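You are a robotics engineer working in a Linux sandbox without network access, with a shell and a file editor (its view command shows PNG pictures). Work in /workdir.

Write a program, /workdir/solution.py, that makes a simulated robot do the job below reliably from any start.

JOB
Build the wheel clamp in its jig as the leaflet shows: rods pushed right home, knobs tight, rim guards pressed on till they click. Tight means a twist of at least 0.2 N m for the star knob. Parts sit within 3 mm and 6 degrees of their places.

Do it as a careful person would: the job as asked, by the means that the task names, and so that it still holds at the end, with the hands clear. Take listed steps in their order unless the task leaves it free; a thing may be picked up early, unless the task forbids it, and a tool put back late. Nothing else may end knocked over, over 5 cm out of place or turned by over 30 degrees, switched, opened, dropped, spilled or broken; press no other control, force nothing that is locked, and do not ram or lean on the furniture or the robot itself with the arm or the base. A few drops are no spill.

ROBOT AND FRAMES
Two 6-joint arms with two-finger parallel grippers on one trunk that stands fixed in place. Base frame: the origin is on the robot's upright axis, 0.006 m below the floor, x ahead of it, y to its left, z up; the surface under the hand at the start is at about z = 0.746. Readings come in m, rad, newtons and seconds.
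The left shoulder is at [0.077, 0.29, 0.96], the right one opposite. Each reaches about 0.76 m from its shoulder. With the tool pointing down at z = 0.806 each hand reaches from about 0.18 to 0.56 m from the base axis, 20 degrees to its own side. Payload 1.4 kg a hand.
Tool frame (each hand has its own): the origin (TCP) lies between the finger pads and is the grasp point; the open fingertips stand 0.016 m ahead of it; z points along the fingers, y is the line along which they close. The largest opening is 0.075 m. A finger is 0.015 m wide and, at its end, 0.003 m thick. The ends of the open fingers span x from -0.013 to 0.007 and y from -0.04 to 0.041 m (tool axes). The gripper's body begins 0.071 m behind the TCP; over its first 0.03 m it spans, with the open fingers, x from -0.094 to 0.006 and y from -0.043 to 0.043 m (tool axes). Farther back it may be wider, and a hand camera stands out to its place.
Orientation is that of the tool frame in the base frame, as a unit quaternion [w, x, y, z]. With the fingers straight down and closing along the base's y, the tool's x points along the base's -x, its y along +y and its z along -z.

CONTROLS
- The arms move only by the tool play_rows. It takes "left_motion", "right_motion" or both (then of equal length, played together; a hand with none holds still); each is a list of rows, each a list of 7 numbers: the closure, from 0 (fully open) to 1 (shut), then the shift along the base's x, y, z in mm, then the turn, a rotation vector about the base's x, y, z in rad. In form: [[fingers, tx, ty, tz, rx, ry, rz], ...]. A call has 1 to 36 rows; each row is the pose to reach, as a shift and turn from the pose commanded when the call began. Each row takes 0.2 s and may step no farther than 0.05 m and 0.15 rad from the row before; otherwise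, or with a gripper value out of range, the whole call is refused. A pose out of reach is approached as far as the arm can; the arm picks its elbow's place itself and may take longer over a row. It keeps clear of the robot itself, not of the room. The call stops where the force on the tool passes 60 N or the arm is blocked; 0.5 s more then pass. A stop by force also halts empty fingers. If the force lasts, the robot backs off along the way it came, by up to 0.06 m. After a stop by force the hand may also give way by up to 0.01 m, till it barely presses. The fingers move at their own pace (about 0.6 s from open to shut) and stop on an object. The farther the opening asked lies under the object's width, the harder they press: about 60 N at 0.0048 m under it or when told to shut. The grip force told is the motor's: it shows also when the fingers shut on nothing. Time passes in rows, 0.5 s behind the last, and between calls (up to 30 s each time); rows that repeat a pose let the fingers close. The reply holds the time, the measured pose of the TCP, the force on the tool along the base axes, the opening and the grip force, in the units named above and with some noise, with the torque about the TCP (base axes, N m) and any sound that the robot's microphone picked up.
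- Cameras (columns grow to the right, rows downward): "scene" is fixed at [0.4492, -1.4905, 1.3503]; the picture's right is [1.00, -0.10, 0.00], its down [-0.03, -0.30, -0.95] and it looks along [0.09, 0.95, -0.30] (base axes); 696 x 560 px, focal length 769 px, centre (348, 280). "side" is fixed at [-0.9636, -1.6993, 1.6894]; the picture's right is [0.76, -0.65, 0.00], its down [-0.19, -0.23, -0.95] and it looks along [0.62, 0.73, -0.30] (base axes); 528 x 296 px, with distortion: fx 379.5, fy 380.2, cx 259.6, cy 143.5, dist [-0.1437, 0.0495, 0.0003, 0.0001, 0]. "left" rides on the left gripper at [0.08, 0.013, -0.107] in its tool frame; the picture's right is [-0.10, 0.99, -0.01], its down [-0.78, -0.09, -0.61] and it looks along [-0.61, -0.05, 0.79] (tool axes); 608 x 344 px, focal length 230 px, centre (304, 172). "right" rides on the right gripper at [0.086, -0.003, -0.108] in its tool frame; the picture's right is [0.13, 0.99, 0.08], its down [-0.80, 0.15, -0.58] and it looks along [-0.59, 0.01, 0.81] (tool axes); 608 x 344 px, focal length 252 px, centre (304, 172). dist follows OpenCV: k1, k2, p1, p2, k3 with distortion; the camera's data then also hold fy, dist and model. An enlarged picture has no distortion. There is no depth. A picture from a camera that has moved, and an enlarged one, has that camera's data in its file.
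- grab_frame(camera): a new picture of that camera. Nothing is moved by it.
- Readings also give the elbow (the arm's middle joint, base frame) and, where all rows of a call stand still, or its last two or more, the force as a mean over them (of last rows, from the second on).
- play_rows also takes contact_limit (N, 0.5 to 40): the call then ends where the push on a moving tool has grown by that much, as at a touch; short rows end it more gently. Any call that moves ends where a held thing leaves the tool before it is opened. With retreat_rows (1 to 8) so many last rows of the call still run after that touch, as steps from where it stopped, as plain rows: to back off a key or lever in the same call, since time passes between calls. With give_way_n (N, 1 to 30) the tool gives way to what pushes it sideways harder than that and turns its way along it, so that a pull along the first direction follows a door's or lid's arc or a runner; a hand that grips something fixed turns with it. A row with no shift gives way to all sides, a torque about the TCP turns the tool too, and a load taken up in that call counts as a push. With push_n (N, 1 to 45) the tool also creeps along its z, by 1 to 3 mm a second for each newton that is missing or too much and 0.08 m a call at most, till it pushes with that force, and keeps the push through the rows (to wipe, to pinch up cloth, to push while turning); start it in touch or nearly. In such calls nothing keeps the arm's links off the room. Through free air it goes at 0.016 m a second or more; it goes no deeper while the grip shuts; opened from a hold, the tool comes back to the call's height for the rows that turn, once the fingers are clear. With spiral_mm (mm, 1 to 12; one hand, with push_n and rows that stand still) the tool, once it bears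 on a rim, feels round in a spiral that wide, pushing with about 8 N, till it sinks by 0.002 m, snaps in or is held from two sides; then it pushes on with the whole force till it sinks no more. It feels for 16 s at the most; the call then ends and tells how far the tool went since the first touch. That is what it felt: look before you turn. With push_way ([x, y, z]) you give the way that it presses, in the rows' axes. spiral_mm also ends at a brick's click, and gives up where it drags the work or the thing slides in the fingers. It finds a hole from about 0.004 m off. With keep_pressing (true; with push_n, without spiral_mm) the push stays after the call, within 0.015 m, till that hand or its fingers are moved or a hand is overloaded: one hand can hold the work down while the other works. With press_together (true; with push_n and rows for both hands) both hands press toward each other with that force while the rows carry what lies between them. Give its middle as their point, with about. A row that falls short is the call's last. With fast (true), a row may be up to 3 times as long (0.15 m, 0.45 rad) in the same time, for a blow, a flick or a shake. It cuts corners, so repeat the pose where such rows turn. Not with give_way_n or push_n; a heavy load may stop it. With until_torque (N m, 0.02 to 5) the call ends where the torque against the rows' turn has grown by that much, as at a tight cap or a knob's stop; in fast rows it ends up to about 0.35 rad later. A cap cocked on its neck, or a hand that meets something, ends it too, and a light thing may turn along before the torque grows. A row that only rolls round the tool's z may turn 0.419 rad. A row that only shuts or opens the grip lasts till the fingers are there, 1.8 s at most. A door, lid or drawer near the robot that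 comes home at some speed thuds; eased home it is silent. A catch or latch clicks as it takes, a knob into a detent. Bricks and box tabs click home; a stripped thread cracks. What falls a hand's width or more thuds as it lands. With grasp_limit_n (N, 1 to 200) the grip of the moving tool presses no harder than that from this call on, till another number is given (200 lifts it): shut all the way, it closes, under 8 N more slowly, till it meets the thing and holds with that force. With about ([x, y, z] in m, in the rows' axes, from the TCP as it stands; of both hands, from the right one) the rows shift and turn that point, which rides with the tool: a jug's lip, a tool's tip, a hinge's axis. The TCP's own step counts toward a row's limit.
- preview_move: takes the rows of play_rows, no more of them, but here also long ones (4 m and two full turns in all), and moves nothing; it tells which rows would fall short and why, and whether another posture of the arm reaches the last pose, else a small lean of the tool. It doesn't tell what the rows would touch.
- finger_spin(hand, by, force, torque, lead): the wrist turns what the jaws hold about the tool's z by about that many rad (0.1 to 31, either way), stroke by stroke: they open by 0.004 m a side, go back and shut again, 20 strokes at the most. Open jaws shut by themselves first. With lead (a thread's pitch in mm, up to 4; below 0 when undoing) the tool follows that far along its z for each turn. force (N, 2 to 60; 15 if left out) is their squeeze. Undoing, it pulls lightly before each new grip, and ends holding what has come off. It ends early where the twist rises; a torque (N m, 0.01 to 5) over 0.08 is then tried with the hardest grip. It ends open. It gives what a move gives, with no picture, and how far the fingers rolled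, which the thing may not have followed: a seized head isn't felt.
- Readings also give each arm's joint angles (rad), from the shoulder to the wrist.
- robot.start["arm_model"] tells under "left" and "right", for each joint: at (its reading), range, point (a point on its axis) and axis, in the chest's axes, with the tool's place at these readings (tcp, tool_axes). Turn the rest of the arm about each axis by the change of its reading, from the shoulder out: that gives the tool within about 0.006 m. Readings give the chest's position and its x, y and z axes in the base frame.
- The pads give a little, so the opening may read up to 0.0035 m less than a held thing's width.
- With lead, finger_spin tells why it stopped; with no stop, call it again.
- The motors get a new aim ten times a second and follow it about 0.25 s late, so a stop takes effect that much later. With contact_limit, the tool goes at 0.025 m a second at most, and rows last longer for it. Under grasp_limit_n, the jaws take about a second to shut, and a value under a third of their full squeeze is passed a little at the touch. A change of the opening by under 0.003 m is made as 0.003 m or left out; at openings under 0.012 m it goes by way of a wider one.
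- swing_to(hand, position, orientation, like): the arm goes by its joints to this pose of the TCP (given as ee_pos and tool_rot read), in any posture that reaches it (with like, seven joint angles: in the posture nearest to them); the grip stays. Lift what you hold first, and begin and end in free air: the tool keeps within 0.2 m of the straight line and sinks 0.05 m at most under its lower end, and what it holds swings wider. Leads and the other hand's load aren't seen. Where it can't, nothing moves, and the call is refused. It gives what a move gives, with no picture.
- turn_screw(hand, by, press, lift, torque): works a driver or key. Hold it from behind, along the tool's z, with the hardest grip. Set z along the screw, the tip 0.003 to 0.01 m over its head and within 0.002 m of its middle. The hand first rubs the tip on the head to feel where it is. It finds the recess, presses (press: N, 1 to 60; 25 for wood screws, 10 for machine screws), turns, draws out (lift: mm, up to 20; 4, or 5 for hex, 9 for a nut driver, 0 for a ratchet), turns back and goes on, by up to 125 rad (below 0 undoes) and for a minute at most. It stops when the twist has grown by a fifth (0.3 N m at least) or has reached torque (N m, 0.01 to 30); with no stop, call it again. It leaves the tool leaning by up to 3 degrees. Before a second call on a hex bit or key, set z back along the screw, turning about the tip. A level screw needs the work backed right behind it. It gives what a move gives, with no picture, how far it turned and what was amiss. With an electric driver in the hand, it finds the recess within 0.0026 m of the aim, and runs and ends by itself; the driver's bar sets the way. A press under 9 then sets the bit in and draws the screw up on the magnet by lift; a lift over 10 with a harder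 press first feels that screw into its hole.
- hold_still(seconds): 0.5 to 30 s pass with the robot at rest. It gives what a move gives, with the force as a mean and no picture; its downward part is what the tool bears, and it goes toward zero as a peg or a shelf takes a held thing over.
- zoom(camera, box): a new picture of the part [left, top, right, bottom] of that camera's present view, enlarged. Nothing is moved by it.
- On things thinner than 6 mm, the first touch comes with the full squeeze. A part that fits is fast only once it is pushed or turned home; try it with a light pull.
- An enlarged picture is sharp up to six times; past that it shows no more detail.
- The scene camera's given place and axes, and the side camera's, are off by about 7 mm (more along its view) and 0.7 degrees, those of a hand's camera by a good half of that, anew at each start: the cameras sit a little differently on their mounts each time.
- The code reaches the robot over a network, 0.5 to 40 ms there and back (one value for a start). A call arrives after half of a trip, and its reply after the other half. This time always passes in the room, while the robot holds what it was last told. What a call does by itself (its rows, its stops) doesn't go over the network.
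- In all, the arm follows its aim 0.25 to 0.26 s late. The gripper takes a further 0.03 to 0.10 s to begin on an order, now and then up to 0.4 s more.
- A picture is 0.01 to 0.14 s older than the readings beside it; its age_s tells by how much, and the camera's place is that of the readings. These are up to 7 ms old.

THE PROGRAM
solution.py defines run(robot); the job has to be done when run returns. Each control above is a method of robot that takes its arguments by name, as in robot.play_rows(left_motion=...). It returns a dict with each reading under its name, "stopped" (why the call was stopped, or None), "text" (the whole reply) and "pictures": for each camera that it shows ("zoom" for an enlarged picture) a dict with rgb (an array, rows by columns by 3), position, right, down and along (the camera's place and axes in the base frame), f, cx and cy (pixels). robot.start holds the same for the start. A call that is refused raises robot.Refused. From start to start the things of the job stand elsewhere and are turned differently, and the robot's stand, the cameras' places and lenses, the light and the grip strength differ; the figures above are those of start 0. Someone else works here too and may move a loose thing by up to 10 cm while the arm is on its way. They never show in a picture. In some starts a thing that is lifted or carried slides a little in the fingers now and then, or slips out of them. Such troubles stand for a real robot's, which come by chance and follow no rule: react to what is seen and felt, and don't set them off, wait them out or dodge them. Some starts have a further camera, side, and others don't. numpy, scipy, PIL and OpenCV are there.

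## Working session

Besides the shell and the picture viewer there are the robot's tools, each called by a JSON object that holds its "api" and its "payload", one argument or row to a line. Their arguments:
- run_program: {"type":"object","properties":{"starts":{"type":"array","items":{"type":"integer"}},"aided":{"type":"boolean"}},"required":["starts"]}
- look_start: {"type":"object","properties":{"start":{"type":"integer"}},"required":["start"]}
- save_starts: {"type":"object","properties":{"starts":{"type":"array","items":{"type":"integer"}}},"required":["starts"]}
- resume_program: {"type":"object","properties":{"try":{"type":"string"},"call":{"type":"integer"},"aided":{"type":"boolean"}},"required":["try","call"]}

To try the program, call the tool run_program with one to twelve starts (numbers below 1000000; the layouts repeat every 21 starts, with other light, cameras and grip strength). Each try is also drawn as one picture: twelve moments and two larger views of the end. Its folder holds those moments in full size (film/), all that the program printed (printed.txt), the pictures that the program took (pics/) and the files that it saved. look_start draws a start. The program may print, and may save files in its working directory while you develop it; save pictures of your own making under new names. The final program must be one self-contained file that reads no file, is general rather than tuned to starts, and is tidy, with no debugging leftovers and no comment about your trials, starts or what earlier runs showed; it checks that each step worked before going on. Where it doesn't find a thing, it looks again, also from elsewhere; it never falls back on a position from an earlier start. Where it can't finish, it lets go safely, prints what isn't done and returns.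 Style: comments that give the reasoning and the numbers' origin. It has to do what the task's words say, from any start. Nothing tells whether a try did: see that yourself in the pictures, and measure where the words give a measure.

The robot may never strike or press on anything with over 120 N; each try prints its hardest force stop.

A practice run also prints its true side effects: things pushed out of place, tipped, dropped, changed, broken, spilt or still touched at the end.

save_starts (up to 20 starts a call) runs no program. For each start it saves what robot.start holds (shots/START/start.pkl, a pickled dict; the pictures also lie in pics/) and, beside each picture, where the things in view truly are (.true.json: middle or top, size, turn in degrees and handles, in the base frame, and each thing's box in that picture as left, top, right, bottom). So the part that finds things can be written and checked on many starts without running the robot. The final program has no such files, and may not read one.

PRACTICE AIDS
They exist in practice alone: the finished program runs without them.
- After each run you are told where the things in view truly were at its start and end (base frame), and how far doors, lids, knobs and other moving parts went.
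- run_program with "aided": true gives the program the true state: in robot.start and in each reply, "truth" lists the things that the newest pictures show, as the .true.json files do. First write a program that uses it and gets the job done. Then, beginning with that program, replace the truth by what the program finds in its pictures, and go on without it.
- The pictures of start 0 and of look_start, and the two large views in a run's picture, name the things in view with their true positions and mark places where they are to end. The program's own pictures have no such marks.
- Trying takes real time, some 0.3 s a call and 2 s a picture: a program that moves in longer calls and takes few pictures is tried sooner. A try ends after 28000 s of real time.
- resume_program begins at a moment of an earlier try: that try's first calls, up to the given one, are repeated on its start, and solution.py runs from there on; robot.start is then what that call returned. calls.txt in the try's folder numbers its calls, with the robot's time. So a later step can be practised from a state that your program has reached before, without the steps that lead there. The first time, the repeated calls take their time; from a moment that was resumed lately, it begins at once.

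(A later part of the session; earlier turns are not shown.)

```bash
cd /workdir && cat src/20_shapes.py src/25_kinds.py
```

```text
# ---------------------------------------------------------------------------------------------
# The things of the job. Their dimensions are measured from enlarged pictures of the kit. Kits
# differ in size by some percent as a whole; that factor is found when the jig is measured.
# ---------------------------------------------------------------------------------------------

# Jig frame: on the table under the blue pocket, x along the pockets, y towards the black one.
POCKET_Y = {'end bracket': 121.96, 'head carriage': 0.0, 'sliding bracket': -121.76}
HALF_WIDTH = {'end bracket': 16.65, 'head carriage': 25.1, 'sliding bracket': 16.65}
PLATE_TOP, POCKET_FLOOR, POCKET_TOP = 7.72, 31.74, 37.98
# Bracket frame: the middle of its underside, with the jig's axes when it is seated.
BRACKET_TOP, BORE_X, BORE_Z, EAR_HOLE_X, STUD_TOP = 29.0, 37.3, 15.2, 73.1, 42.5
# Round parts have z along their axis, from the end that goes on first; a rod from its middle.
ROD_RADIUS, ROD_HALF = 6.4, 158.0
CLAW_PIN, CLAW_SHOULDER, CLAW_LENGTH = 17.8, 49.8, 61.0
GUARD_RADIUS, GUARD_LENGTH = 8.83, 21.37
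KNOB_HEIGHT = 28.4


def jig_shape():
    shape = Shape()
    # The plate's edges are rounded, so it only hides things and is not fitted.
    shape.hulls.append(Hull([rectangle(66, 157.6, z) for z in (0, PLATE_TOP - 0.3)]))
    for name, y in POCKET_Y.items():
        half, centre = HALF_WIDTH[name] + 0.52, y * EY
        shape.hulls.append(Hull([rectangle(52.94, half, z) + centre for z in (0, POCKET_FLOOR)]))
        shape.mark(rectangle(46.58, half - 0.35, POCKET_FLOOR + 0.43) + centre, EZ)
        walls = ((54.2, half - 0.13, PLATE_TOP), (half, 52.94, POCKET_FLOOR)) * 2
        for k, (inner, length, foot) in enumerate(walls):
            section = ((inner, foot), (inner + 6.26, PLATE_TOP), (inner + 6.26, POCKET_TOP),
                       (inner + 1.98, POCKET_TOP), (inner, POCKET_TOP - 2.77))
            shape.loft([apply(at(y=y) @ spin(2, k * 90 * DEG), [(x, end, z) for x, z in section])
                        for end in (length, -length)])
    for x, y in itertools.product((-55.87, 55.87), (-63.81, 61.05)):
        shape.lathe([(5.43, PLATE_TOP), (5.43, 10.47), (5.08, 10.82)], at(x, y), n=6)
    return shape


def holder_shape():
    shape = Shape()
    shape.block(44.7, 104.5, 1.2, 7.4)
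    shape.block(14.7, 93, 7.4, 27.8, x=20.6)
    for y in np.arange(-1.5, 2) * 52.3:
        shape.mark(circle(5.2, 27.8) + [20.6, y, 0], EZ)
    return shape


def rack_shape():
    shape = Shape()
    shape.block(6.9, 94.4, 0, 3.8)
    for y in (-101.6, 101.6):
        shape.block(36.8, 7.2, 0, 12.7, y=y)
        for x in (-32.2, -13.9, 13.9, 32.2):
            shape.block(1.6, 7.2, 12.7, 17.9, x, y)
    return shape


def leaflet_shape():
    """An A3 sheet in the plane x = 0, with some of its stand behind it."""
    shape = Shape()
    sheet = np.array([(0, -211, 0), (0, 211, 0), (0, 211, 300), (0, -211, 300)], float)
    shape.mark(sheet, -EX)
    shape.hulls.append(Hull([sheet, sheet + 20 * EX]))
    return shape


def bracket_shape(name):
    shape, half = Shape(), HALF_WIDTH[name]
    shape.block(53.55, half, 0, BRACKET_TOP)
    for side in (-1, 1):
        bore = at(side * BORE_X, 0, BORE_Z) @ spin(0, -90 * DEG)
        shape.mark(apply(bore, circle(7.0, -half)), -EY)
        if name == 'end bracket':
            shape.lathe([(8.36, half), (8.36, half + 2.66)], bore)
        else:
            shape.mark(apply(bore, circle(7.0, half)), EY)
        if name == 'head carriage':
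            shape.lathe([(5.7, BRACKET_TOP), (5.7, 36.5), (5.2, 37)], at(side * 42.05))
        else:
            ear = [(53.55, -15.7), (82.3, -12.05), (88.6, -5.6)]
            ear += [(x, -y) for x, y in ear[::-1]]
            shape.loft([[(side * x, side * y, z) for x, y in ear] for z in (9.4, BRACKET_TOP)])
            shape.mark(circle(4.95, BRACKET_TOP) + side * EAR_HOLE_X * EX, EZ)
    if name != 'end bracket':
        shape.lathe([(3.1, BRACKET_TOP), (3.1, STUD_TOP - 0.5), (2.6, STUD_TOP)], n=24)
    return shape


def rod_shape():
    shape = Shape()
    shape.lathe([(4.3, -ROD_HALF), (ROD_RADIUS, 3.5 - ROD_HALF),
                 (ROD_RADIUS, ROD_HALF - 3.5), (4.3, ROD_HALF)])
    return shape


def claw_shape():
    shape = Shape()
    shape.lathe([(3.8, 0), (4.55, 1), (4.55, CLAW_PIN), (9.95, CLAW_PIN), (9.95, 22.1),
                 (9.55, 22.5), (7.81, 22.5), (7.81, 49.4), (7.4, CLAW_SHOULDER),
                 (4.69, CLAW_SHOULDER), (4.69, 59.4), (3.85, CLAW_LENGTH)])
    return shape


def guard_shape():
    shape = Shape()
    shape.lathe([(8.43, 0), (GUARD_RADIUS, 0.4), (GUARD_RADIUS, 13.84), (6.57, 15.73),
                 (6.57, 17.57), (8.36, 19.37), (7.45, GUARD_LENGTH)], soft=(1,))
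    shape.mark(circle(5.3), -EZ)
    return shape


def knob_shape():
    shape = Shape()
    shape.lathe([(8.26, 0.4), (8.26, 15.25)])
    star = 16.72 + 1.85 * np.cos(6 * np.arange(72) * 5 * DEG)
    levels = ((1, 15.25), (1, 25.5), (0.856, KNOB_HEIGHT))
    shape.loft([circle(k * star, z, 72) for k, z in levels], round_=True, soft=(1,), solid=False)
    shape.hulls.append(Hull([circle(k * 14.5, z, 12) for k, z in levels]))
    for lobes in spin(2, np.arange(3) * 60 * DEG):
        shape.hulls.append(Hull([apply(lobes, rectangle(17, 2.8, z)) for z in (15.25, 25.5)]))
    return shape


def finger_edges(gap):
    """The edges of the hand's own fingers that its camera sees, in the tool frame."""
    shape = Shape()
    wires = ([(7.0, 2.91, 15), (7.19, 7.61, -11.93), (7.45, 22.16, -47.3), (7.49, 23.65, -52)],
             [(-3.55, 0.03, 15.5), (-17.37, 0.08, 0), (-40, 1.67, -24.98)],
             [(5.5, 0.24, 16), (-2.55, 0.24, 16)], [(7, 0.3, 15.35), (7, 2.6, 15.35)])
    for wire, side in itertools.product(wires, (-1, 1)):
        points = (np.array(wire) + gap / 2 * EY) * [1, side, 1]
        shape.add_edges(points[:-1], points[1:], EX, EX)
    return shape.finish()


# A finger is a wedge. At each z of the tool: the x of its thin far edge, and its thickness at
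# the straight edge (x = 7) that faces the camera.
FINGER_Z, FINGER_FAR, FINGER_THICK = (-52, -16, 0, 16), (-90, -40, -20, -3.5), (24, 9.3, 5.6, 2.9)


def finger_hulls(gap):
    """Solids round the fingers and the palm: what the camera cannot see past."""
    sections = np.array([[(7.3, 0, z), (7.3, thick, z), (far, 0, z), (far, 3, z)]
                         for z, far, thick in zip(FINGER_Z, FINGER_FAR, FINGER_THICK)])
    hulls = [Hull((sections[k:k + 2] + gap / 2 * EY) * [1, side, 1])
             for k in range(3) for side in (-1, 1)]
    return hulls + [Hull([rectangle(54, 64, z) - 41 * EX for z in (-90, -52)])]


def hand_balls(gap, mount):
    """Balls (x, y, z, radius) that cover the fingers, the gripper's body and its camera."""
    balls = []
    for z in (15, 11, 6, 0, -7, -15, -25, -37, -50):
        radius = 1 + 0.08 * (15 - z)
        far, thick = np.interp(z, FINGER_Z, FINGER_FAR), np.interp(z, FINGER_Z, FINGER_THICK)
        inner, outer = gap / 2 + radius, gap / 2 + thick - radius / 2
        spots = [(6.5, inner), *np.linspace((6.5, outer), (far + 0.5, inner + 1), 3 + (z < 5))]
        balls += [(x, side * y, z, radius) for x, y in spots for side in (-1, 1)]
    for y in np.linspace(-1, 1, 5) * max(40, gap / 2 + 16):
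        balls += [(x, y, z, 13) for x, z in ((-86, -64), (-55, -70), (-25, -70), (4, -64), (6, -90))]
    # The camera is a cube of 24 mm behind its lens, on a thin bracket from the wrist.
    balls += [(*p, 6) for p in apply(mount, list(itertools.product((-8, 8), (-8, 8), (-4, -22))))]
    balls += [(*p, 10) for p in np.linspace(apply(mount, (0, 22, -20)), (5, 0, -122), 4)]
    balls += [(-44, 0, -115, 38), (-44, 0, -170, 50), (-100, 0, -170, 40)]
    return np.array(balls)


def facing(towards, tilt):
    """Tool poses whose fingers close level and lean by `tilt` from straight down to a heading."""
    return spin(2, towards) @ spin(1, math.pi - np.asarray(tilt))


def grips(frame, reach, tilts):
    """Tool poses that take a part from above at the origin of `frame`, closing along its y, with
    the lowest corner of the fingers `reach` mm below that point."""
    tip, corners = np.array([1, 0, 10]), np.array([[7, 0, 16], [-3.5, 0, 16]])
    poses = []
    for G in facing(0, np.array(tilts) * DEG):
        down = -G[2, :3]
        pad = tip + down * (((corners - tip) @ down).max() - reach)
        poses.append(frame @ G @ at(*-pad))
    return poses


class Grips:
    """Ways to hold a thing, from groups of (cost, width between the fingers, tool poses in its frame)."""

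    def __init__(self, groups, scale=1.0):
        self.poses = np.array([G for _, _, poses in groups for G in poses]).reshape(-1, 4, 4)
        self.poses[:, :3, 3] *= scale
        self.costs = np.array([cost for cost, _, poses in groups for _ in poses])
        self.widths = np.array([width * scale for _, width, poses in groups for _ in poses])


class Kind:
    """What all things of one name share.
    twins: the turns that leave such a thing looking the same.
    rests: the poses in which it can lie on the plane z = 0, first the one in which it is built in.
    grips: ways to hold it squarely. rough: makeshift ones, to fetch it from a far or tight spot."""

    def __init__(self, name, shape, scale, twins=np.eye(4)[None], rests=(np.eye(4),), grips=(), rough=()):
        self.name, self.shape, self.twins = name, shape.finish(scale), twins
        self.round = len(twins) >= 36
        self.middle = self.shape.bounds.mean(0)
        self.rests = np.array(rests)
        self.part, self.grips, self.rough = bool(grips), Grips(grips, scale), Grips(rough, scale)
        if self.part:
            self.rests[:, 2, 3] = -(self.rests[:, 2, :3] @ self.shape.corners.T).min(1)

    def balls(self, T=np.eye(4)):
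        """Points all through the box round the thing, as balls without a radius."""
        grid = itertools.product(*(np.linspace(a, b, 2 + int((b - a) / 14)) for a, b in self.shape.bounds.T))
        return np.pad(apply(T, list(grid)), ((0, 0), (0, 1)))

    def period(self, rest):
        """Just short of the turn about the upright after which it looks the same, lying so."""
        return next(turn - 1e-6 for turn in np.array([10, 60, 180, 360]) * DEG
                    if np.abs(self.twins - inv(rest) @ spin(2, turn) @ rest).max((1, 2)).min() < 1e-6)


def turns(count):
    return spin(2, np.arange(count) * 2 * math.pi / count)


def round_grips(rest, z, reach, tilts, headings=(0, 180), back=0):
    """Grips on a round part that lies as `rest`, at z along its axis or `back` mm short of it."""
    return [G for turn in headings
            for G in grips(at(z=z) @ inv(rest) @ spin(2, turn * DEG) @ at(-back), reach, tilts)]


TILTS = range(-30, 56, 5)  # past -30 degrees the gripper's body would meet the table, past 55 the camera
UPRIGHT, LYING, UPSIDE_DOWN = spin(1, np.array([0, -90, 180]) * DEG)


def bracket_kind(name, scale):
    width, ways = 2 * HALF_WIDTH[name], turns(2 if name == 'end bracket' else 1)
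    square = [(0, width, grips(way @ at(z=21), 11, TILTS[2:])) for way in ways]
    square += [(1, width, grips(way @ at(-20, 0, 23), 9, TILTS[-4:])) for way in ways]
    # Fingers that shut askew turn the bracket till it lies square between them.
    rough = [(abs(skew) / 4 + abs(x) / 8, width + abs(skew) / 4,
              grips(way @ at(x, 0, 22) @ spin(2, skew * DEG), 10, (20, 40, 48, 55)))
             for way in ways for x in (20, 0, -20, -34) for skew in range(-30, 31, 10)]
    return Kind(name, bracket_shape(name), scale, turns(3 - len(ways)), grips=square, rough=rough)


def rod_kind(scale):
    return Kind('guide rod', rod_shape(), scale, np.vstack([turns(36), spin(0, math.pi) @ turns(36)]), [LYING],
                [(0, 2 * ROD_RADIUS, round_grips(LYING, 25, 4.6, TILTS[4:15:2]))],
                [(z / 15, 2 * ROD_RADIUS, round_grips(LYING, z, 4.6, TILTS[4::2])) for z in (0, 25, 50)])


def knob_kind(scale):
    # Fallen over, it lies on two lobes and its hub, on two lobes alone, or on its head.
    fallen = spin(1, -np.array([63, 90, 180]) * DEG) @ spin(2, 30 * DEG)
    headings = (0, -15, 15, 30)
    square = [(abs(turn) / 60, 37, round_grips(UPRIGHT, 21, 7, TILTS[::2], [turn])
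               + round_grips(UPRIGHT, 22, 5, (50, 53, 56), [turn], 4)) for turn in headings]
    square += [(4, 37, round_grips(rest, 20.5, 7, TILTS[1::2])) for rest in fallen[1:]]
    rough = [(back / 2, 37, round_grips(UPRIGHT, 22, 5, range(52, 60), headings, back)) for back in (8, 11, 14, 17)]
    return Kind('star knob', knob_shape(), scale, turns(6), [UPRIGHT, *fallen], square, rough)


def claw_kind(scale):
    fallen = spin(1, -94.5 * DEG)  # on its collar and its shoulder
    square = [(0, 15.6, round_grips(UPRIGHT, 36, 10, TILTS, [0]) + round_grips(UPRIGHT, 45, 7, (55, 58, 61, 64), [0])),
              (4, 15.6, round_grips(fallen, 36, 6.5, TILTS[1::2]))]
    rough = [(abs(skew) / 8, 15.6 + abs(skew) / 4, round_grips(fallen, 36, 5, TILTS[2::4], (skew, skew + 180)))
             for skew in range(-30, 31, 15)]
    return Kind('clamp claw', claw_shape(), scale, turns(36), [UPRIGHT, fallen], square, rough)


def guard_kind(scale):
    width, middle = 2 * GUARD_RADIUS, GUARD_LENGTH / 2
    square = [(0, width, round_grips(UPRIGHT, 9, 7, TILTS, [0])), (0, width, round_grips(LYING, 8, 6, TILTS)),
              (1, width, round_grips(UPSIDE_DOWN, 7, 7, TILTS, [0])),
              (1, GUARD_LENGTH, round_grips(LYING, middle, 6.5, TILTS, (-90, 90)))]
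    rough = [(back, width, round_grips(rest, z, 4, TILTS[2::4], [0], back))
             for rest, z in ((UPRIGHT, 16), (UPSIDE_DOWN, 4)) for back in (0, 3)]
    rough += [(back + 2, width * abs(math.cos(skew * DEG)) + 18 * abs(math.sin(skew * DEG)),
               round_grips(LYING, middle, 4, TILTS[2::4], (skew, -skew), back))
              for skew in range(10, 180, 20) for back in (0, 3)]
    return Kind('rim guard', guard_shape(), scale, turns(36), [UPRIGHT, LYING, UPSIDE_DOWN], square, rough)


def make_kinds(scale):
    stand = Shape()
    stand.block(163, 470, 700, 833)
    kinds = [Kind('jig', jig_shape(), scale), Kind('holder', holder_shape(), scale),
             Kind('rack', rack_shape(), scale, turns(2)), Kind('stand', stand, 1.0),
             Kind('leaflet', leaflet_shape(), 1.0, rests=[spin(1, 29 * DEG)]),
             *(bracket_kind(name, scale) for name in POCKET_Y),
             rod_kind(scale), knob_kind(scale), claw_kind(scale), guard_kind(scale)]
    return {kind.name: kind for kind in kinds}


class Thing:
    def __init__(self, kind, T):
        self.kind, self.T = kind, T
        self.name, self.shape = kind.name, kind.shape
        self.seat = None  # where it belongs, once it has been built in
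        self.origin = None  # where it was last taken from
        self.lost = False

    @property
    def loose(self):
        return self.kind.part and self.seat is None

    @property
    def middle(self):
        return apply(self.T, self.kind.middle)

    @property
    def corners(self):
        return apply(self.T, self.shape.corners)

    @property
    def box(self):
        half = np.abs(self.T[:3, :3]) @ np.ptp(self.shape.bounds, axis=0) / 2
        return self.middle - half, self.middle + half

    @property
    def marks(self):
        """A few points spread over the thing."""
        return self.corners[np.linspace(0, len(self.shape.corners) - 1, 12).astype(int)]

    def distance(self, points, far):
        """How far points are from the thing, exact up to `far` mm."""
        def outside(p, boxes):
            low, high = boxes.transpose(1, 2, 0)[..., None]
            beyond = np.maximum(low - p[:, None], p[:, None] - high)
            return (np.sqrt((np.maximum(beyond, 0) ** 2).sum(0)) + np.minimum(beyond.max(0), 0)).min(0)

        local = self.T[:3, :3].T @ (points - self.T[:3, 3]).T
        out = outside(local, self.shape.bounds[None])
        near = np.flatnonzero(out < far)
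        out[near] = outside(local[:, near].copy(), self.shape.boxes)
        return out
```

```bash
cd /workdir && cat src/80_plan.py src/50_bench.py
```

```text
# ---------------------------------------------------------------------------------------------
# Planning. A part can go from one place to another if one arm can hold it in the same grip at
# both. Where no grip serves, it is set down on the way, to be taken anew or by the other hand.
# ---------------------------------------------------------------------------------------------

HOVER = 40.0  # mm over a grip, from where the hand goes straight down
SPARE = (14.0, 7.0)  # how much wider than a part the fingers open: as a rule, and in a tight spot
ROD_HELD = 135.0  # mm of a rod that are pushed in before it is let go: it then lies in two brackets
IN_THE_WAY = 12.0  # the cost of having to move another part first; one move costs about 3
TOO_TIGHT = 1000.0
# How far a part may lean when it is let go and still fall onto the intended face: about half
# the angle at which it would tip over.
LEANS = {'rim guard': (0, -10, 10, -20, 20), 'star knob': (0, -8, 8)}


class Place:
    """A pose for a part, with the shifts from it that the part passes on its way there."""
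    fussy = 1  # how much an upright hand is worth
    twins = None  # the turns in which the part may lie there, if not just those that look alike

    def __init__(self, T, way=(HOVER * EZ, 0 * EZ), leans=(0,)):
        self.T, self.way, self.leans = T, way, leans


class Seat(Place):
    """A part's place in the clamp. It goes `depth` mm into or onto the part in the seat `host`."""
    fussy = 3

    def __init__(self, label, name, T, host, depth, way=None):
        super().__init__(T, way or ((depth + 15) * EZ, 0 * EZ))
        self.label, self.name, self.host, self.depth = label, name, host, depth
        self.thing, self.firm, self.done = None, False, False  # firm: pushed or turned to its stop


def make_seats(bench):
    """The leaflet's steps, in its order. Far holes come first: the hand leans over the near ones."""
    def on(host, x=0.0, y=0.0, z=0.0):
        return (host.T if host else bench.jig.T) @ at(*np.array([x, y, z]) * bench.scale)

    scale, along = bench.scale, bench.jig.T[:3, 1]
    end, carriage, slider = seats = [
        Seat(name, name, on(None, y=y, z=POCKET_FLOOR), None, (POCKET_TOP - POCKET_FLOOR) * scale)
        for name, y in POCKET_Y.items()]
    sides = (('far', 1), ('near', -1))
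    depth = (POCKET_Y[end.name] - POCKET_Y[slider.name] + 2 * HALF_WIDTH[end.name]) * scale
    for word, side in sides:
        T = on(end, side * BORE_X, HALF_WIDTH[end.name] - ROD_HALF, BORE_Z) @ spin(0, 90 * DEG)
        seats.append(Seat(f'{word} guide rod', 'guide rod', T, slider, depth,
                          (-(depth + 15) * along, (ROD_HELD - depth) * along)))
    for host in (carriage, slider):
        seats.append(Seat(f'star knob of the {host.name}', 'star knob', on(host, z=BRACKET_TOP), host,
                          (STUD_TOP - BRACKET_TOP) * scale))
        seats[-1].twins = turns(36)
    claws = [Seat(f'{word} claw of the {host.name}', 'clamp claw',
                  on(host, x=side * EAR_HOLE_X, z=BRACKET_TOP - CLAW_PIN), host, CLAW_PIN * scale)
             for word, side in sides for host in (end, slider)]
    return seats + claws + [Seat(f'rim guard on the {claw.label}', 'rim guard', on(claw, z=CLAW_SHOULDER),
                                 claw.host, (CLAW_LENGTH - CLAW_SHOULDER) * scale) for claw in claws]


def short_of(values, wanted, least):
    """A cost that rises from 0 at `wanted` to 1 at `least`. A little below that will do for a
    part that is in the hand already, but not for a plan."""
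    share = np.maximum((wanted - values) / (wanted - least), 0)
    return share * np.select([share > 1.3, share > 1], [np.inf, TOO_TIGHT], 1)


def reach_costs(arm, tools, place):
    """How awkward these tool poses are for an arm, all along its way to a place."""
    tilt = np.arccos(np.clip(-tools[..., 2, 2], -1, 1))
    costs = np.where(tilt < 72 * DEG, 0, np.inf)
    for shift in place.way:
        k = costs < np.inf
        costs[k] = np.maximum(costs[k], 3 * short_of(arm.joints(shifted(tools[k], shift), 1)[1], 0.3, 0.04))
    return costs + place.fussy * ((tilt / (50 * DEG)) ** 2 + (tilt / (56 * DEG)) ** 6)


def room_costs(bench, arm, thing, tools, gap):
    """How tight it is for the hand at these poses round a thing. Fingertips may come close to
    what is fixed; the rest of the hand should not, and nothing may touch a loose part."""
    balls, others = hand_balls(gap, arm.mount), bench.but(thing)
    fingers = balls[:, 2] > -55
    fixed, loose = ([other for other in others if other.loose == flag] for flag in (False, True))
    return (short_of(bench.clearance(tools, balls[fingers], fixed), 3, 0)
            + 2 * short_of(bench.clearance(tools, balls[~fingers], fixed), 14, 1)
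            + np.minimum(2 * short_of(bench.clearance(tools, balls, loose, False), 15, 4), IN_THE_WAY))


def best_tools(bench, arm, thing, place, grips):
    """For each grip, the best tool pose at a place, its cost, and how wide to open there."""
    tools, leaning = poses_at(thing.kind, place, grips.poses)
    bound = reach_costs(arm, tools, place) + leaning[:, None] + grips.costs / 2
    costs, gaps = np.full(bound.shape, np.inf), np.zeros(bound.shape)
    rank = bound.argsort(0).argsort(0)
    # Room is slow to work out, so poses are tried in order of promise till none can do better.
    for first, last in ((0, 1), (1, 4), (4, 12), (12, 40)):
        for (extra, spare), width in itertools.product(enumerate(SPARE), set(grips.widths)):
            k = (rank >= first) & (rank < last) & (bound + extra + 0.7 < costs.min(0)) & (grips.widths == width)
            if k.any():
                new = bound[k] + extra + room_costs(bench, arm, thing, shifted(tools[k], place.way[-1]), width + spare)
                gaps[k] = np.where(new < costs[k], width + spare, gaps[k])
                costs[k] = np.minimum(new, costs[k])
    best = costs.argmin(0), np.arange(len(grips.poses))
    return tools[best], costs[best], gaps[best]


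def poses_at(kind, place, grips):
    """Tool poses for each grip (second axis) and each way that a part may lie or lean at a place."""
    twins = kind.twins if place.twins is None else place.twins
    lying = (place.T @ twins)[:, None] + np.zeros_like(grips)
    middle, floor = apply(place.T, kind.middle), apply(place.T, kind.shape.corners)[:, 2].min()
    poses = []
    for lean in place.leans:
        T = lying.copy()
        if lean:
            axes = (lying @ grips)[..., :3, 1].reshape(-1, 3)
            R = Rotation.from_rotvec(axes * lean * DEG).as_matrix().reshape(*T.shape[:2], 3, 3)
            T[..., :3, :] = R @ shifted(T, -middle)[..., :3, :]
            lowest = (T[..., 2, :3] @ kind.shape.corners[::3].T).min(-1) + T[..., 2, 3]
            T[..., :3, 3] += middle * [1, 1, 0] + (floor - lowest)[..., None] * EZ
        poses.append(T @ grips)
    return np.vstack(poses), np.repeat(np.abs(place.leans) / 15, len(twins))


class Grasps:
    """For each arm and each grip, the best tool pose at a place, its cost and its opening."""

    def __init__(self, bench, thing, place, grips=None):
        self.place, self.grips = place, grips or thing.kind.grips
        self.tools, self.costs, self.gaps = map(np.array, zip(*(
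            best_tools(bench, arm, thing, place, self.grips) for arm in bench.arms)))


class Move:
    """One carry of a thing, as the first of those that cost `cost` in all. With no end given, it
    is laid wherever that is easiest once it is in the hand."""

    def __init__(self, bench, thing, start, end=None, cost=None):
        costs = start.costs + (end.costs if end else 0)
        a, g = np.unravel_index(costs.argmin(), costs.shape)
        self.thing, self.arm, self.place = thing, bench.arms[a], end and end.place
        self.cost, self.gap = costs.min() if cost is None else cost, start.gaps[a, g]
        self.pick, self.put = start.tools[a, g], end and end.tools[a, g]

    def room(self, bench, other):
        """How far another thing stays from the hand and from what it carries."""
        hand = hand_balls(self.gap, self.arm.mount)
        room = bench.clearance(self.pick[None], hand, [other], False)[0]
        if self.place is None:
            return room
        laden = np.vstack([hand, self.thing.kind.balls(inv(self.pick) @ self.thing.T)])
        path = np.array([shifted(self.put, shift) for shift in np.linspace(*self.place.way, 20)])
        return min(room, bench.clearance(path, laden, [other], False).min())

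    def blocker(self, bench):
        return next((other for other in bench.but(self.thing) if other.loose and self.room(bench, other) < 3.9), None)


def free_places(bench, thing, rests, waiting=None):
    """Places on the mat, well clear of everything, of the way that the rods have to go, and of
    the move that is `waiting` for this thing to make room. Those near both arms come first."""
    grid = np.stack(np.meshgrid(range(100, 900, 10), range(-800, 801, 10), [bench.table + 3], indexing='ij'), -1)
    spots, kind = grid.reshape(-1, 3), thing.kind
    room = np.min([bench.on_mat(spots) - 10] + [other.distance(spots, 150) for other in bench.but(thing)], 0)
    if thing.name != 'guide rod' and any(seat.name == 'guide rod' and not seat.done for seat in bench.seats):
        across, along, _ = apply(inv(bench.jig.T), spots).T
        room = np.minimum(room, np.maximum(np.abs(across) - 75, along))
    far = np.sort([np.linalg.norm((spots - arm.base[:3, 3])[:, :2], axis=1) for arm in bench.arms], 0)
    places = []
    for rest in rests:
        rest = at(*-apply(rest, kind.middle)[:2]) @ rest
        for lying in spin(2, heading(bench.jig.T[:3, 0]) + np.arange(0, kind.period(rest), 45 * DEG)) @ rest:
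            steps = np.unique(np.round(kind.balls(lying)[:, :2] / 10).astype(int) @ [grid.shape[1], 1])
            least = room.take(np.arange(len(spots))[:, None] + steps, mode='clip').min(1)
            merits = np.where((least > 12) & (far[0] < 620), np.minimum(least, 45) - far[1] / 15, -np.inf)
            for _ in range(12):
                if merits.max() > -np.inf:
                    spot = spots[merits.argmax()]
                    merits[np.linalg.norm(spots - spot, axis=1) < 80] = -np.inf
                    T = shifted(lying, spot - 3 * EZ)
                    if (bench.clearance(T[None], kind.balls(), bench.but(thing), False)[0] > 8
                            and (not waiting or waiting.room(bench, Thing(kind, T)) > 15)):
                        places.append(Place(T, leans=LEANS.get(thing.name, (0,))))
    return places


def carry_costs(starts, ends):
    """The cost of one carry from each of the starts to each of the ends."""
    first, last = (np.array([grasps.costs.ravel() for grasps in some]) for some in (starts, ends))
    here, there = (np.array([grasps.place.T[:3, 3] for grasps in some]) for some in (starts, ends))
    return 3 + (first[:, None] + last).min(2) + np.linalg.norm(here[:, None] - there, axis=2) / 500


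def plan(bench, things, seat=None, waiting=None):
    """The first move of the easiest way to get one of the things to the seat, or just aside."""
    for thing in things:
        thing.T = grounded(bench, thing.kind, thing.T, thing.middle + EZ)
    starts = {thing: Grasps(bench, thing, Place(thing.T)) for thing in things}
    goals = {thing: Grasps(bench, thing, seat) for thing in things} if seat else {}
    moves = [Move(bench, thing, starts[thing], goal, carry_costs([starts[thing]], [goal])[0, 0])
             for thing, goal in goals.items()]
    thing, kind = min(things, key=lambda thing: starts[thing].costs.min()), things[0].kind
    for rests, enough in ((kind.rests[:1], 9), (kind.rests, 25)):
        if min((move.cost for move in moves), default=np.inf) < enough or starts[thing].costs.min() >= TOO_TIGHT:
            break
        places = free_places(bench, thing, rests, waiting)
        if not places:
            continue
        puts = [Grasps(bench, thing, place) for place in places]
        picks = [Grasps(bench, thing, Place(place.T)) for place in places] if kind.name in LEANS else puts
        onward = np.array([pick.costs.min() for pick in picks])
        if seat:
            onward, between = carry_costs(picks, [goals[thing]])[:, 0], carry_costs(picks, puts)
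            for _ in range(3):
                onward = np.minimum(onward, (between + onward).min(1))
        totals = carry_costs([starts[thing]], puts)[0] + onward
        moves.append(Move(bench, thing, starts[thing], puts[totals.argmin()], totals.min()))
    if not any(move.cost < TOO_TIGHT for move in moves):
        moves = [Move(bench, thing, Grasps(bench, thing, Place(thing.T), kind.rough)) for thing in things]
    move = min(moves, key=lambda move: move.cost)
    if move.cost == np.inf:
        raise Lost(thing, 'lies where no grip serves')
    return move


# ---------------------------------------------------------------------------------------------
# The bench: what stands where, and how a hand gets about without touching it.
# ---------------------------------------------------------------------------------------------

ROOMY = 21.0  # mm of clearance beyond which more is of no use
UNSEEN = 90.0  # the tallest loose part, a claw, stands under this height even on a plate
SIGHT = 18 * DEG  # the middle of the camera's free sight, from the tool's z towards the fingers


class Bench:
    def __init__(self, robot):
        self.arms = [Arm(robot, 'right'), Arm(robot, 'left')]
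        self.scale = 1.0
        self.kinds = make_kinds(self.scale)
        self.things, self.seats = [], []
        self.jig = None
        self.table = 746.0  # as the task gives it, till it is measured
        self.border = None  # of the mat, as lines
        self.unseen = UNSEEN  # the height up to which unknown things may stand on the bench

    def on_mat(self, points):
        """How far points lie inside the mat's border."""
        return -(points[..., :2] @ self.border[:, :2].T + self.border[:, 2]).max(-1)

    def but(self, thing):
        return [other for other in self.things if other is not thing]

    def hulls(self, without=None, near=None):
        """The solids that may hide something; with `near`, only those within 200 mm of it."""
        return [hull.moved(thing.T) for thing in self.but(without)
                if near is None or thing.distance(near[None], 0)[0] < 200
                for hull in thing.shape.hulls]

    def clearance(self, tools, balls, things, table=True):
        """For each tool pose, the least distance of the balls that ride on it from the things."""
        centres = (tools[:, :3].transpose(1, 0, 2).reshape(-1, 4)
                   @ np.vstack([balls[:, :3].T, np.ones(len(balls))])).reshape(3, -1)
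        radii = np.tile(balls[:, 3], len(tools))
        lows, highs = centres - radii - ROOMY, centres + radii + ROOMY
        free = ROOMY + np.minimum(lows[2] - self.table - self.unseen, 0) * table
        least, most = lows.min(1, initial=np.inf), highs.max(1, initial=-np.inf)
        for thing in things:
            low, high = thing.box
            if (least < high).all() and (most > low).all():
                near = np.flatnonzero((lows[2] < high[2]) & (lows[1] < high[1]) & (highs[1] > low[1])
                                      & (lows[0] < high[0]) & (highs[0] > low[0]))
                gaps = thing.distance(centres[:, near].T, ROOMY + radii[near]) - radii[near]
                free[near] = np.minimum(free[near], gaps)
        return free.reshape(len(tools), len(balls)).min(1)

    def other(self, arm):
        return self.arms[arm is self.arms[0]]

    def apart(self, arm, q):
        """For each posture, how far the arm stays from the other one."""
        other = self.other(arm).skeleton(self.other(arm).q)
        return np.linalg.norm(arm.skeleton(q)[:, :, None] - other, axis=3).min((1, 2)) - 2 * 65

    def balls(self, arm, gap=None):
        """The hand and what it holds, as balls in the tool frame."""
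        balls = hand_balls(max(arm.gap, arm.opening) if gap is None else gap, arm.mount)
        if arm.load is None:
            return balls
        return np.vstack([balls, arm.load.kind.balls(arm.hold)])

    def route(self, arm, T):
        """Joint readings that take the tool to T: up, across and down, as low as is safe."""
        balls = self.balls(arm)
        ends = np.array([arm.true_pose(arm.aim), T])
        first, last = arm.posture([arm.aim, arm.reading_for(T)])
        best = (-math.inf, None)
        for height in self.table + np.array([0, 60, 90, 120, 150, 180, 220, 270]):
            for drawn_in in (0, 0.15, 0.35):
                over = ends.copy()
                over[:, 2, 3] = np.maximum(over[:, 2, 3], height)
                over[:, :2, 3] += drawn_in * (arm.base[:2, 3] - over[:, :2, 3])
                stops = [first, *in_range(arm.joints(over)[0], 0.03), last]
                path = np.vstack([np.linspace(a, b, 2 + int(np.abs(b - a).max() / 0.025))
                                  for a, b in zip(stops, stops[1:])])
                tools = arm.true_pose(arm.base @ links(path)[6])
                free = np.minimum(self.clearance(tools, balls, self.but(arm.load)), self.apart(arm, path))
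                gone = np.cumsum(np.r_[0, np.linalg.norm(np.diff(tools[:, :3, 3], axis=0), axis=1)])
                # The ends may be tight; away from them the path has to gain room, up to 18 mm.
                needed = np.minimum(np.minimum(free[0] + gone / 5, free[-1] + (gone[-1] - gone) / 5) - 2, 18)
                spare = (free - needed).min()
                if spare >= 0:
                    return path
                if spare > best[0] and free.min() > min(free[0], free[-1], 6) - 3:
                    best = (spare, path)
        if best[1] is None:
            raise Trouble(f'no free way for the {arm.side} hand')
        return best[1]

    def travel(self, arm, T):
        arm.follow(self.route(arm, T))
        # In free air friction accounts for 5 mm of lag at most; more is a lasting offset.
        if arm.lag > 7:
            arm.aim = arm.reading

    def park(self, arm):
        """Hold a hand high over its own side of the bench, out of the other one's way."""
        outward = math.copysign(25 * DEG, arm.base[1, 3])
        T = arm.base @ spin(2, outward) @ at(260, 0, 0) @ facing(0, 15 * DEG)
        if norm(twist_to(arm.tool, T)[:3]) > 30:
            self.travel(arm, T)

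    def viewpoints(self, arm, point, distances, slopes, rolls=(0,)):
        """Reachable, free tool poses that show a point in the camera's free sight, along lines
        `slopes` degrees from the upright. Returns them with their joint readings."""
        grid = np.array(list(itertools.product(distances, slopes, range(-180, 180, 15), rolls)), float)
        slope, towards, roll = grid[:, 1:].T * DEG
        tools = facing(towards, slope) @ spin(2, roll)
        tools[:, :3, 3] = point - grid[:, :1] * tools[:, :3, 2]
        tools = tools @ spin(1, SIGHT) @ at(*-arm.mount[:3, 3])
        q, slack = arm.joints(tools)
        good = (slack > 0.1) & (tools[:, 0, 3] > 170) & (np.abs(q[:, 0]) < 1.3) & (self.apart(arm, q) > 30)
        good[good] = self.clearance(tools[good], self.balls(arm), self.but(arm.load)) > 20
        return tools[good], q[good]

    def vantage(self, arm, thing, marks, dislike):
        """The best tool pose from which the camera sees these points of a thing, and its cost."""
        middle = marks.mean(0)
        tools, q = self.viewpoints(arm, middle, (220, 280, 340, 400), (10, 25, 40, 55, 65), (-75, 0, 75))
        eyes = (tools @ arm.mount)[:, :3, 3]
        costs = (np.linalg.norm(eyes - middle, axis=1) / 150 + np.abs(q[:, 4:]).sum(1) + dislike(unit(eyes - middle))
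                 + np.linalg.norm(tools[:, :3, 3] - arm.tool[:3, 3], axis=1) / 500)
        hulls = self.hulls(thing, middle) + self.other(arm).hulls()
        best = (math.inf, None)
        for k in np.argsort(costs):
            if costs[k] < best[0]:
                best = min(best, (costs[k] + 8 * hidden(eyes[k], marks, hulls).mean(), tools[k]), key=rating)
        return best

    def face(self, thing, marks, dislike, arms=None):
        """Bring whichever camera does it best into sight of these points, and return its arm.
        `dislike` gives a cost for each direction from the points to the camera."""
        cost, T, arm = min(((*self.vantage(arm, thing, marks, dislike), arm) for arm in arms or self.arms), key=rating)
        if T is None:
            raise Trouble('no camera can get near enough')
        if not arms:
            self.park(self.other(arm))
        self.travel(arm, T)
        return arm
```

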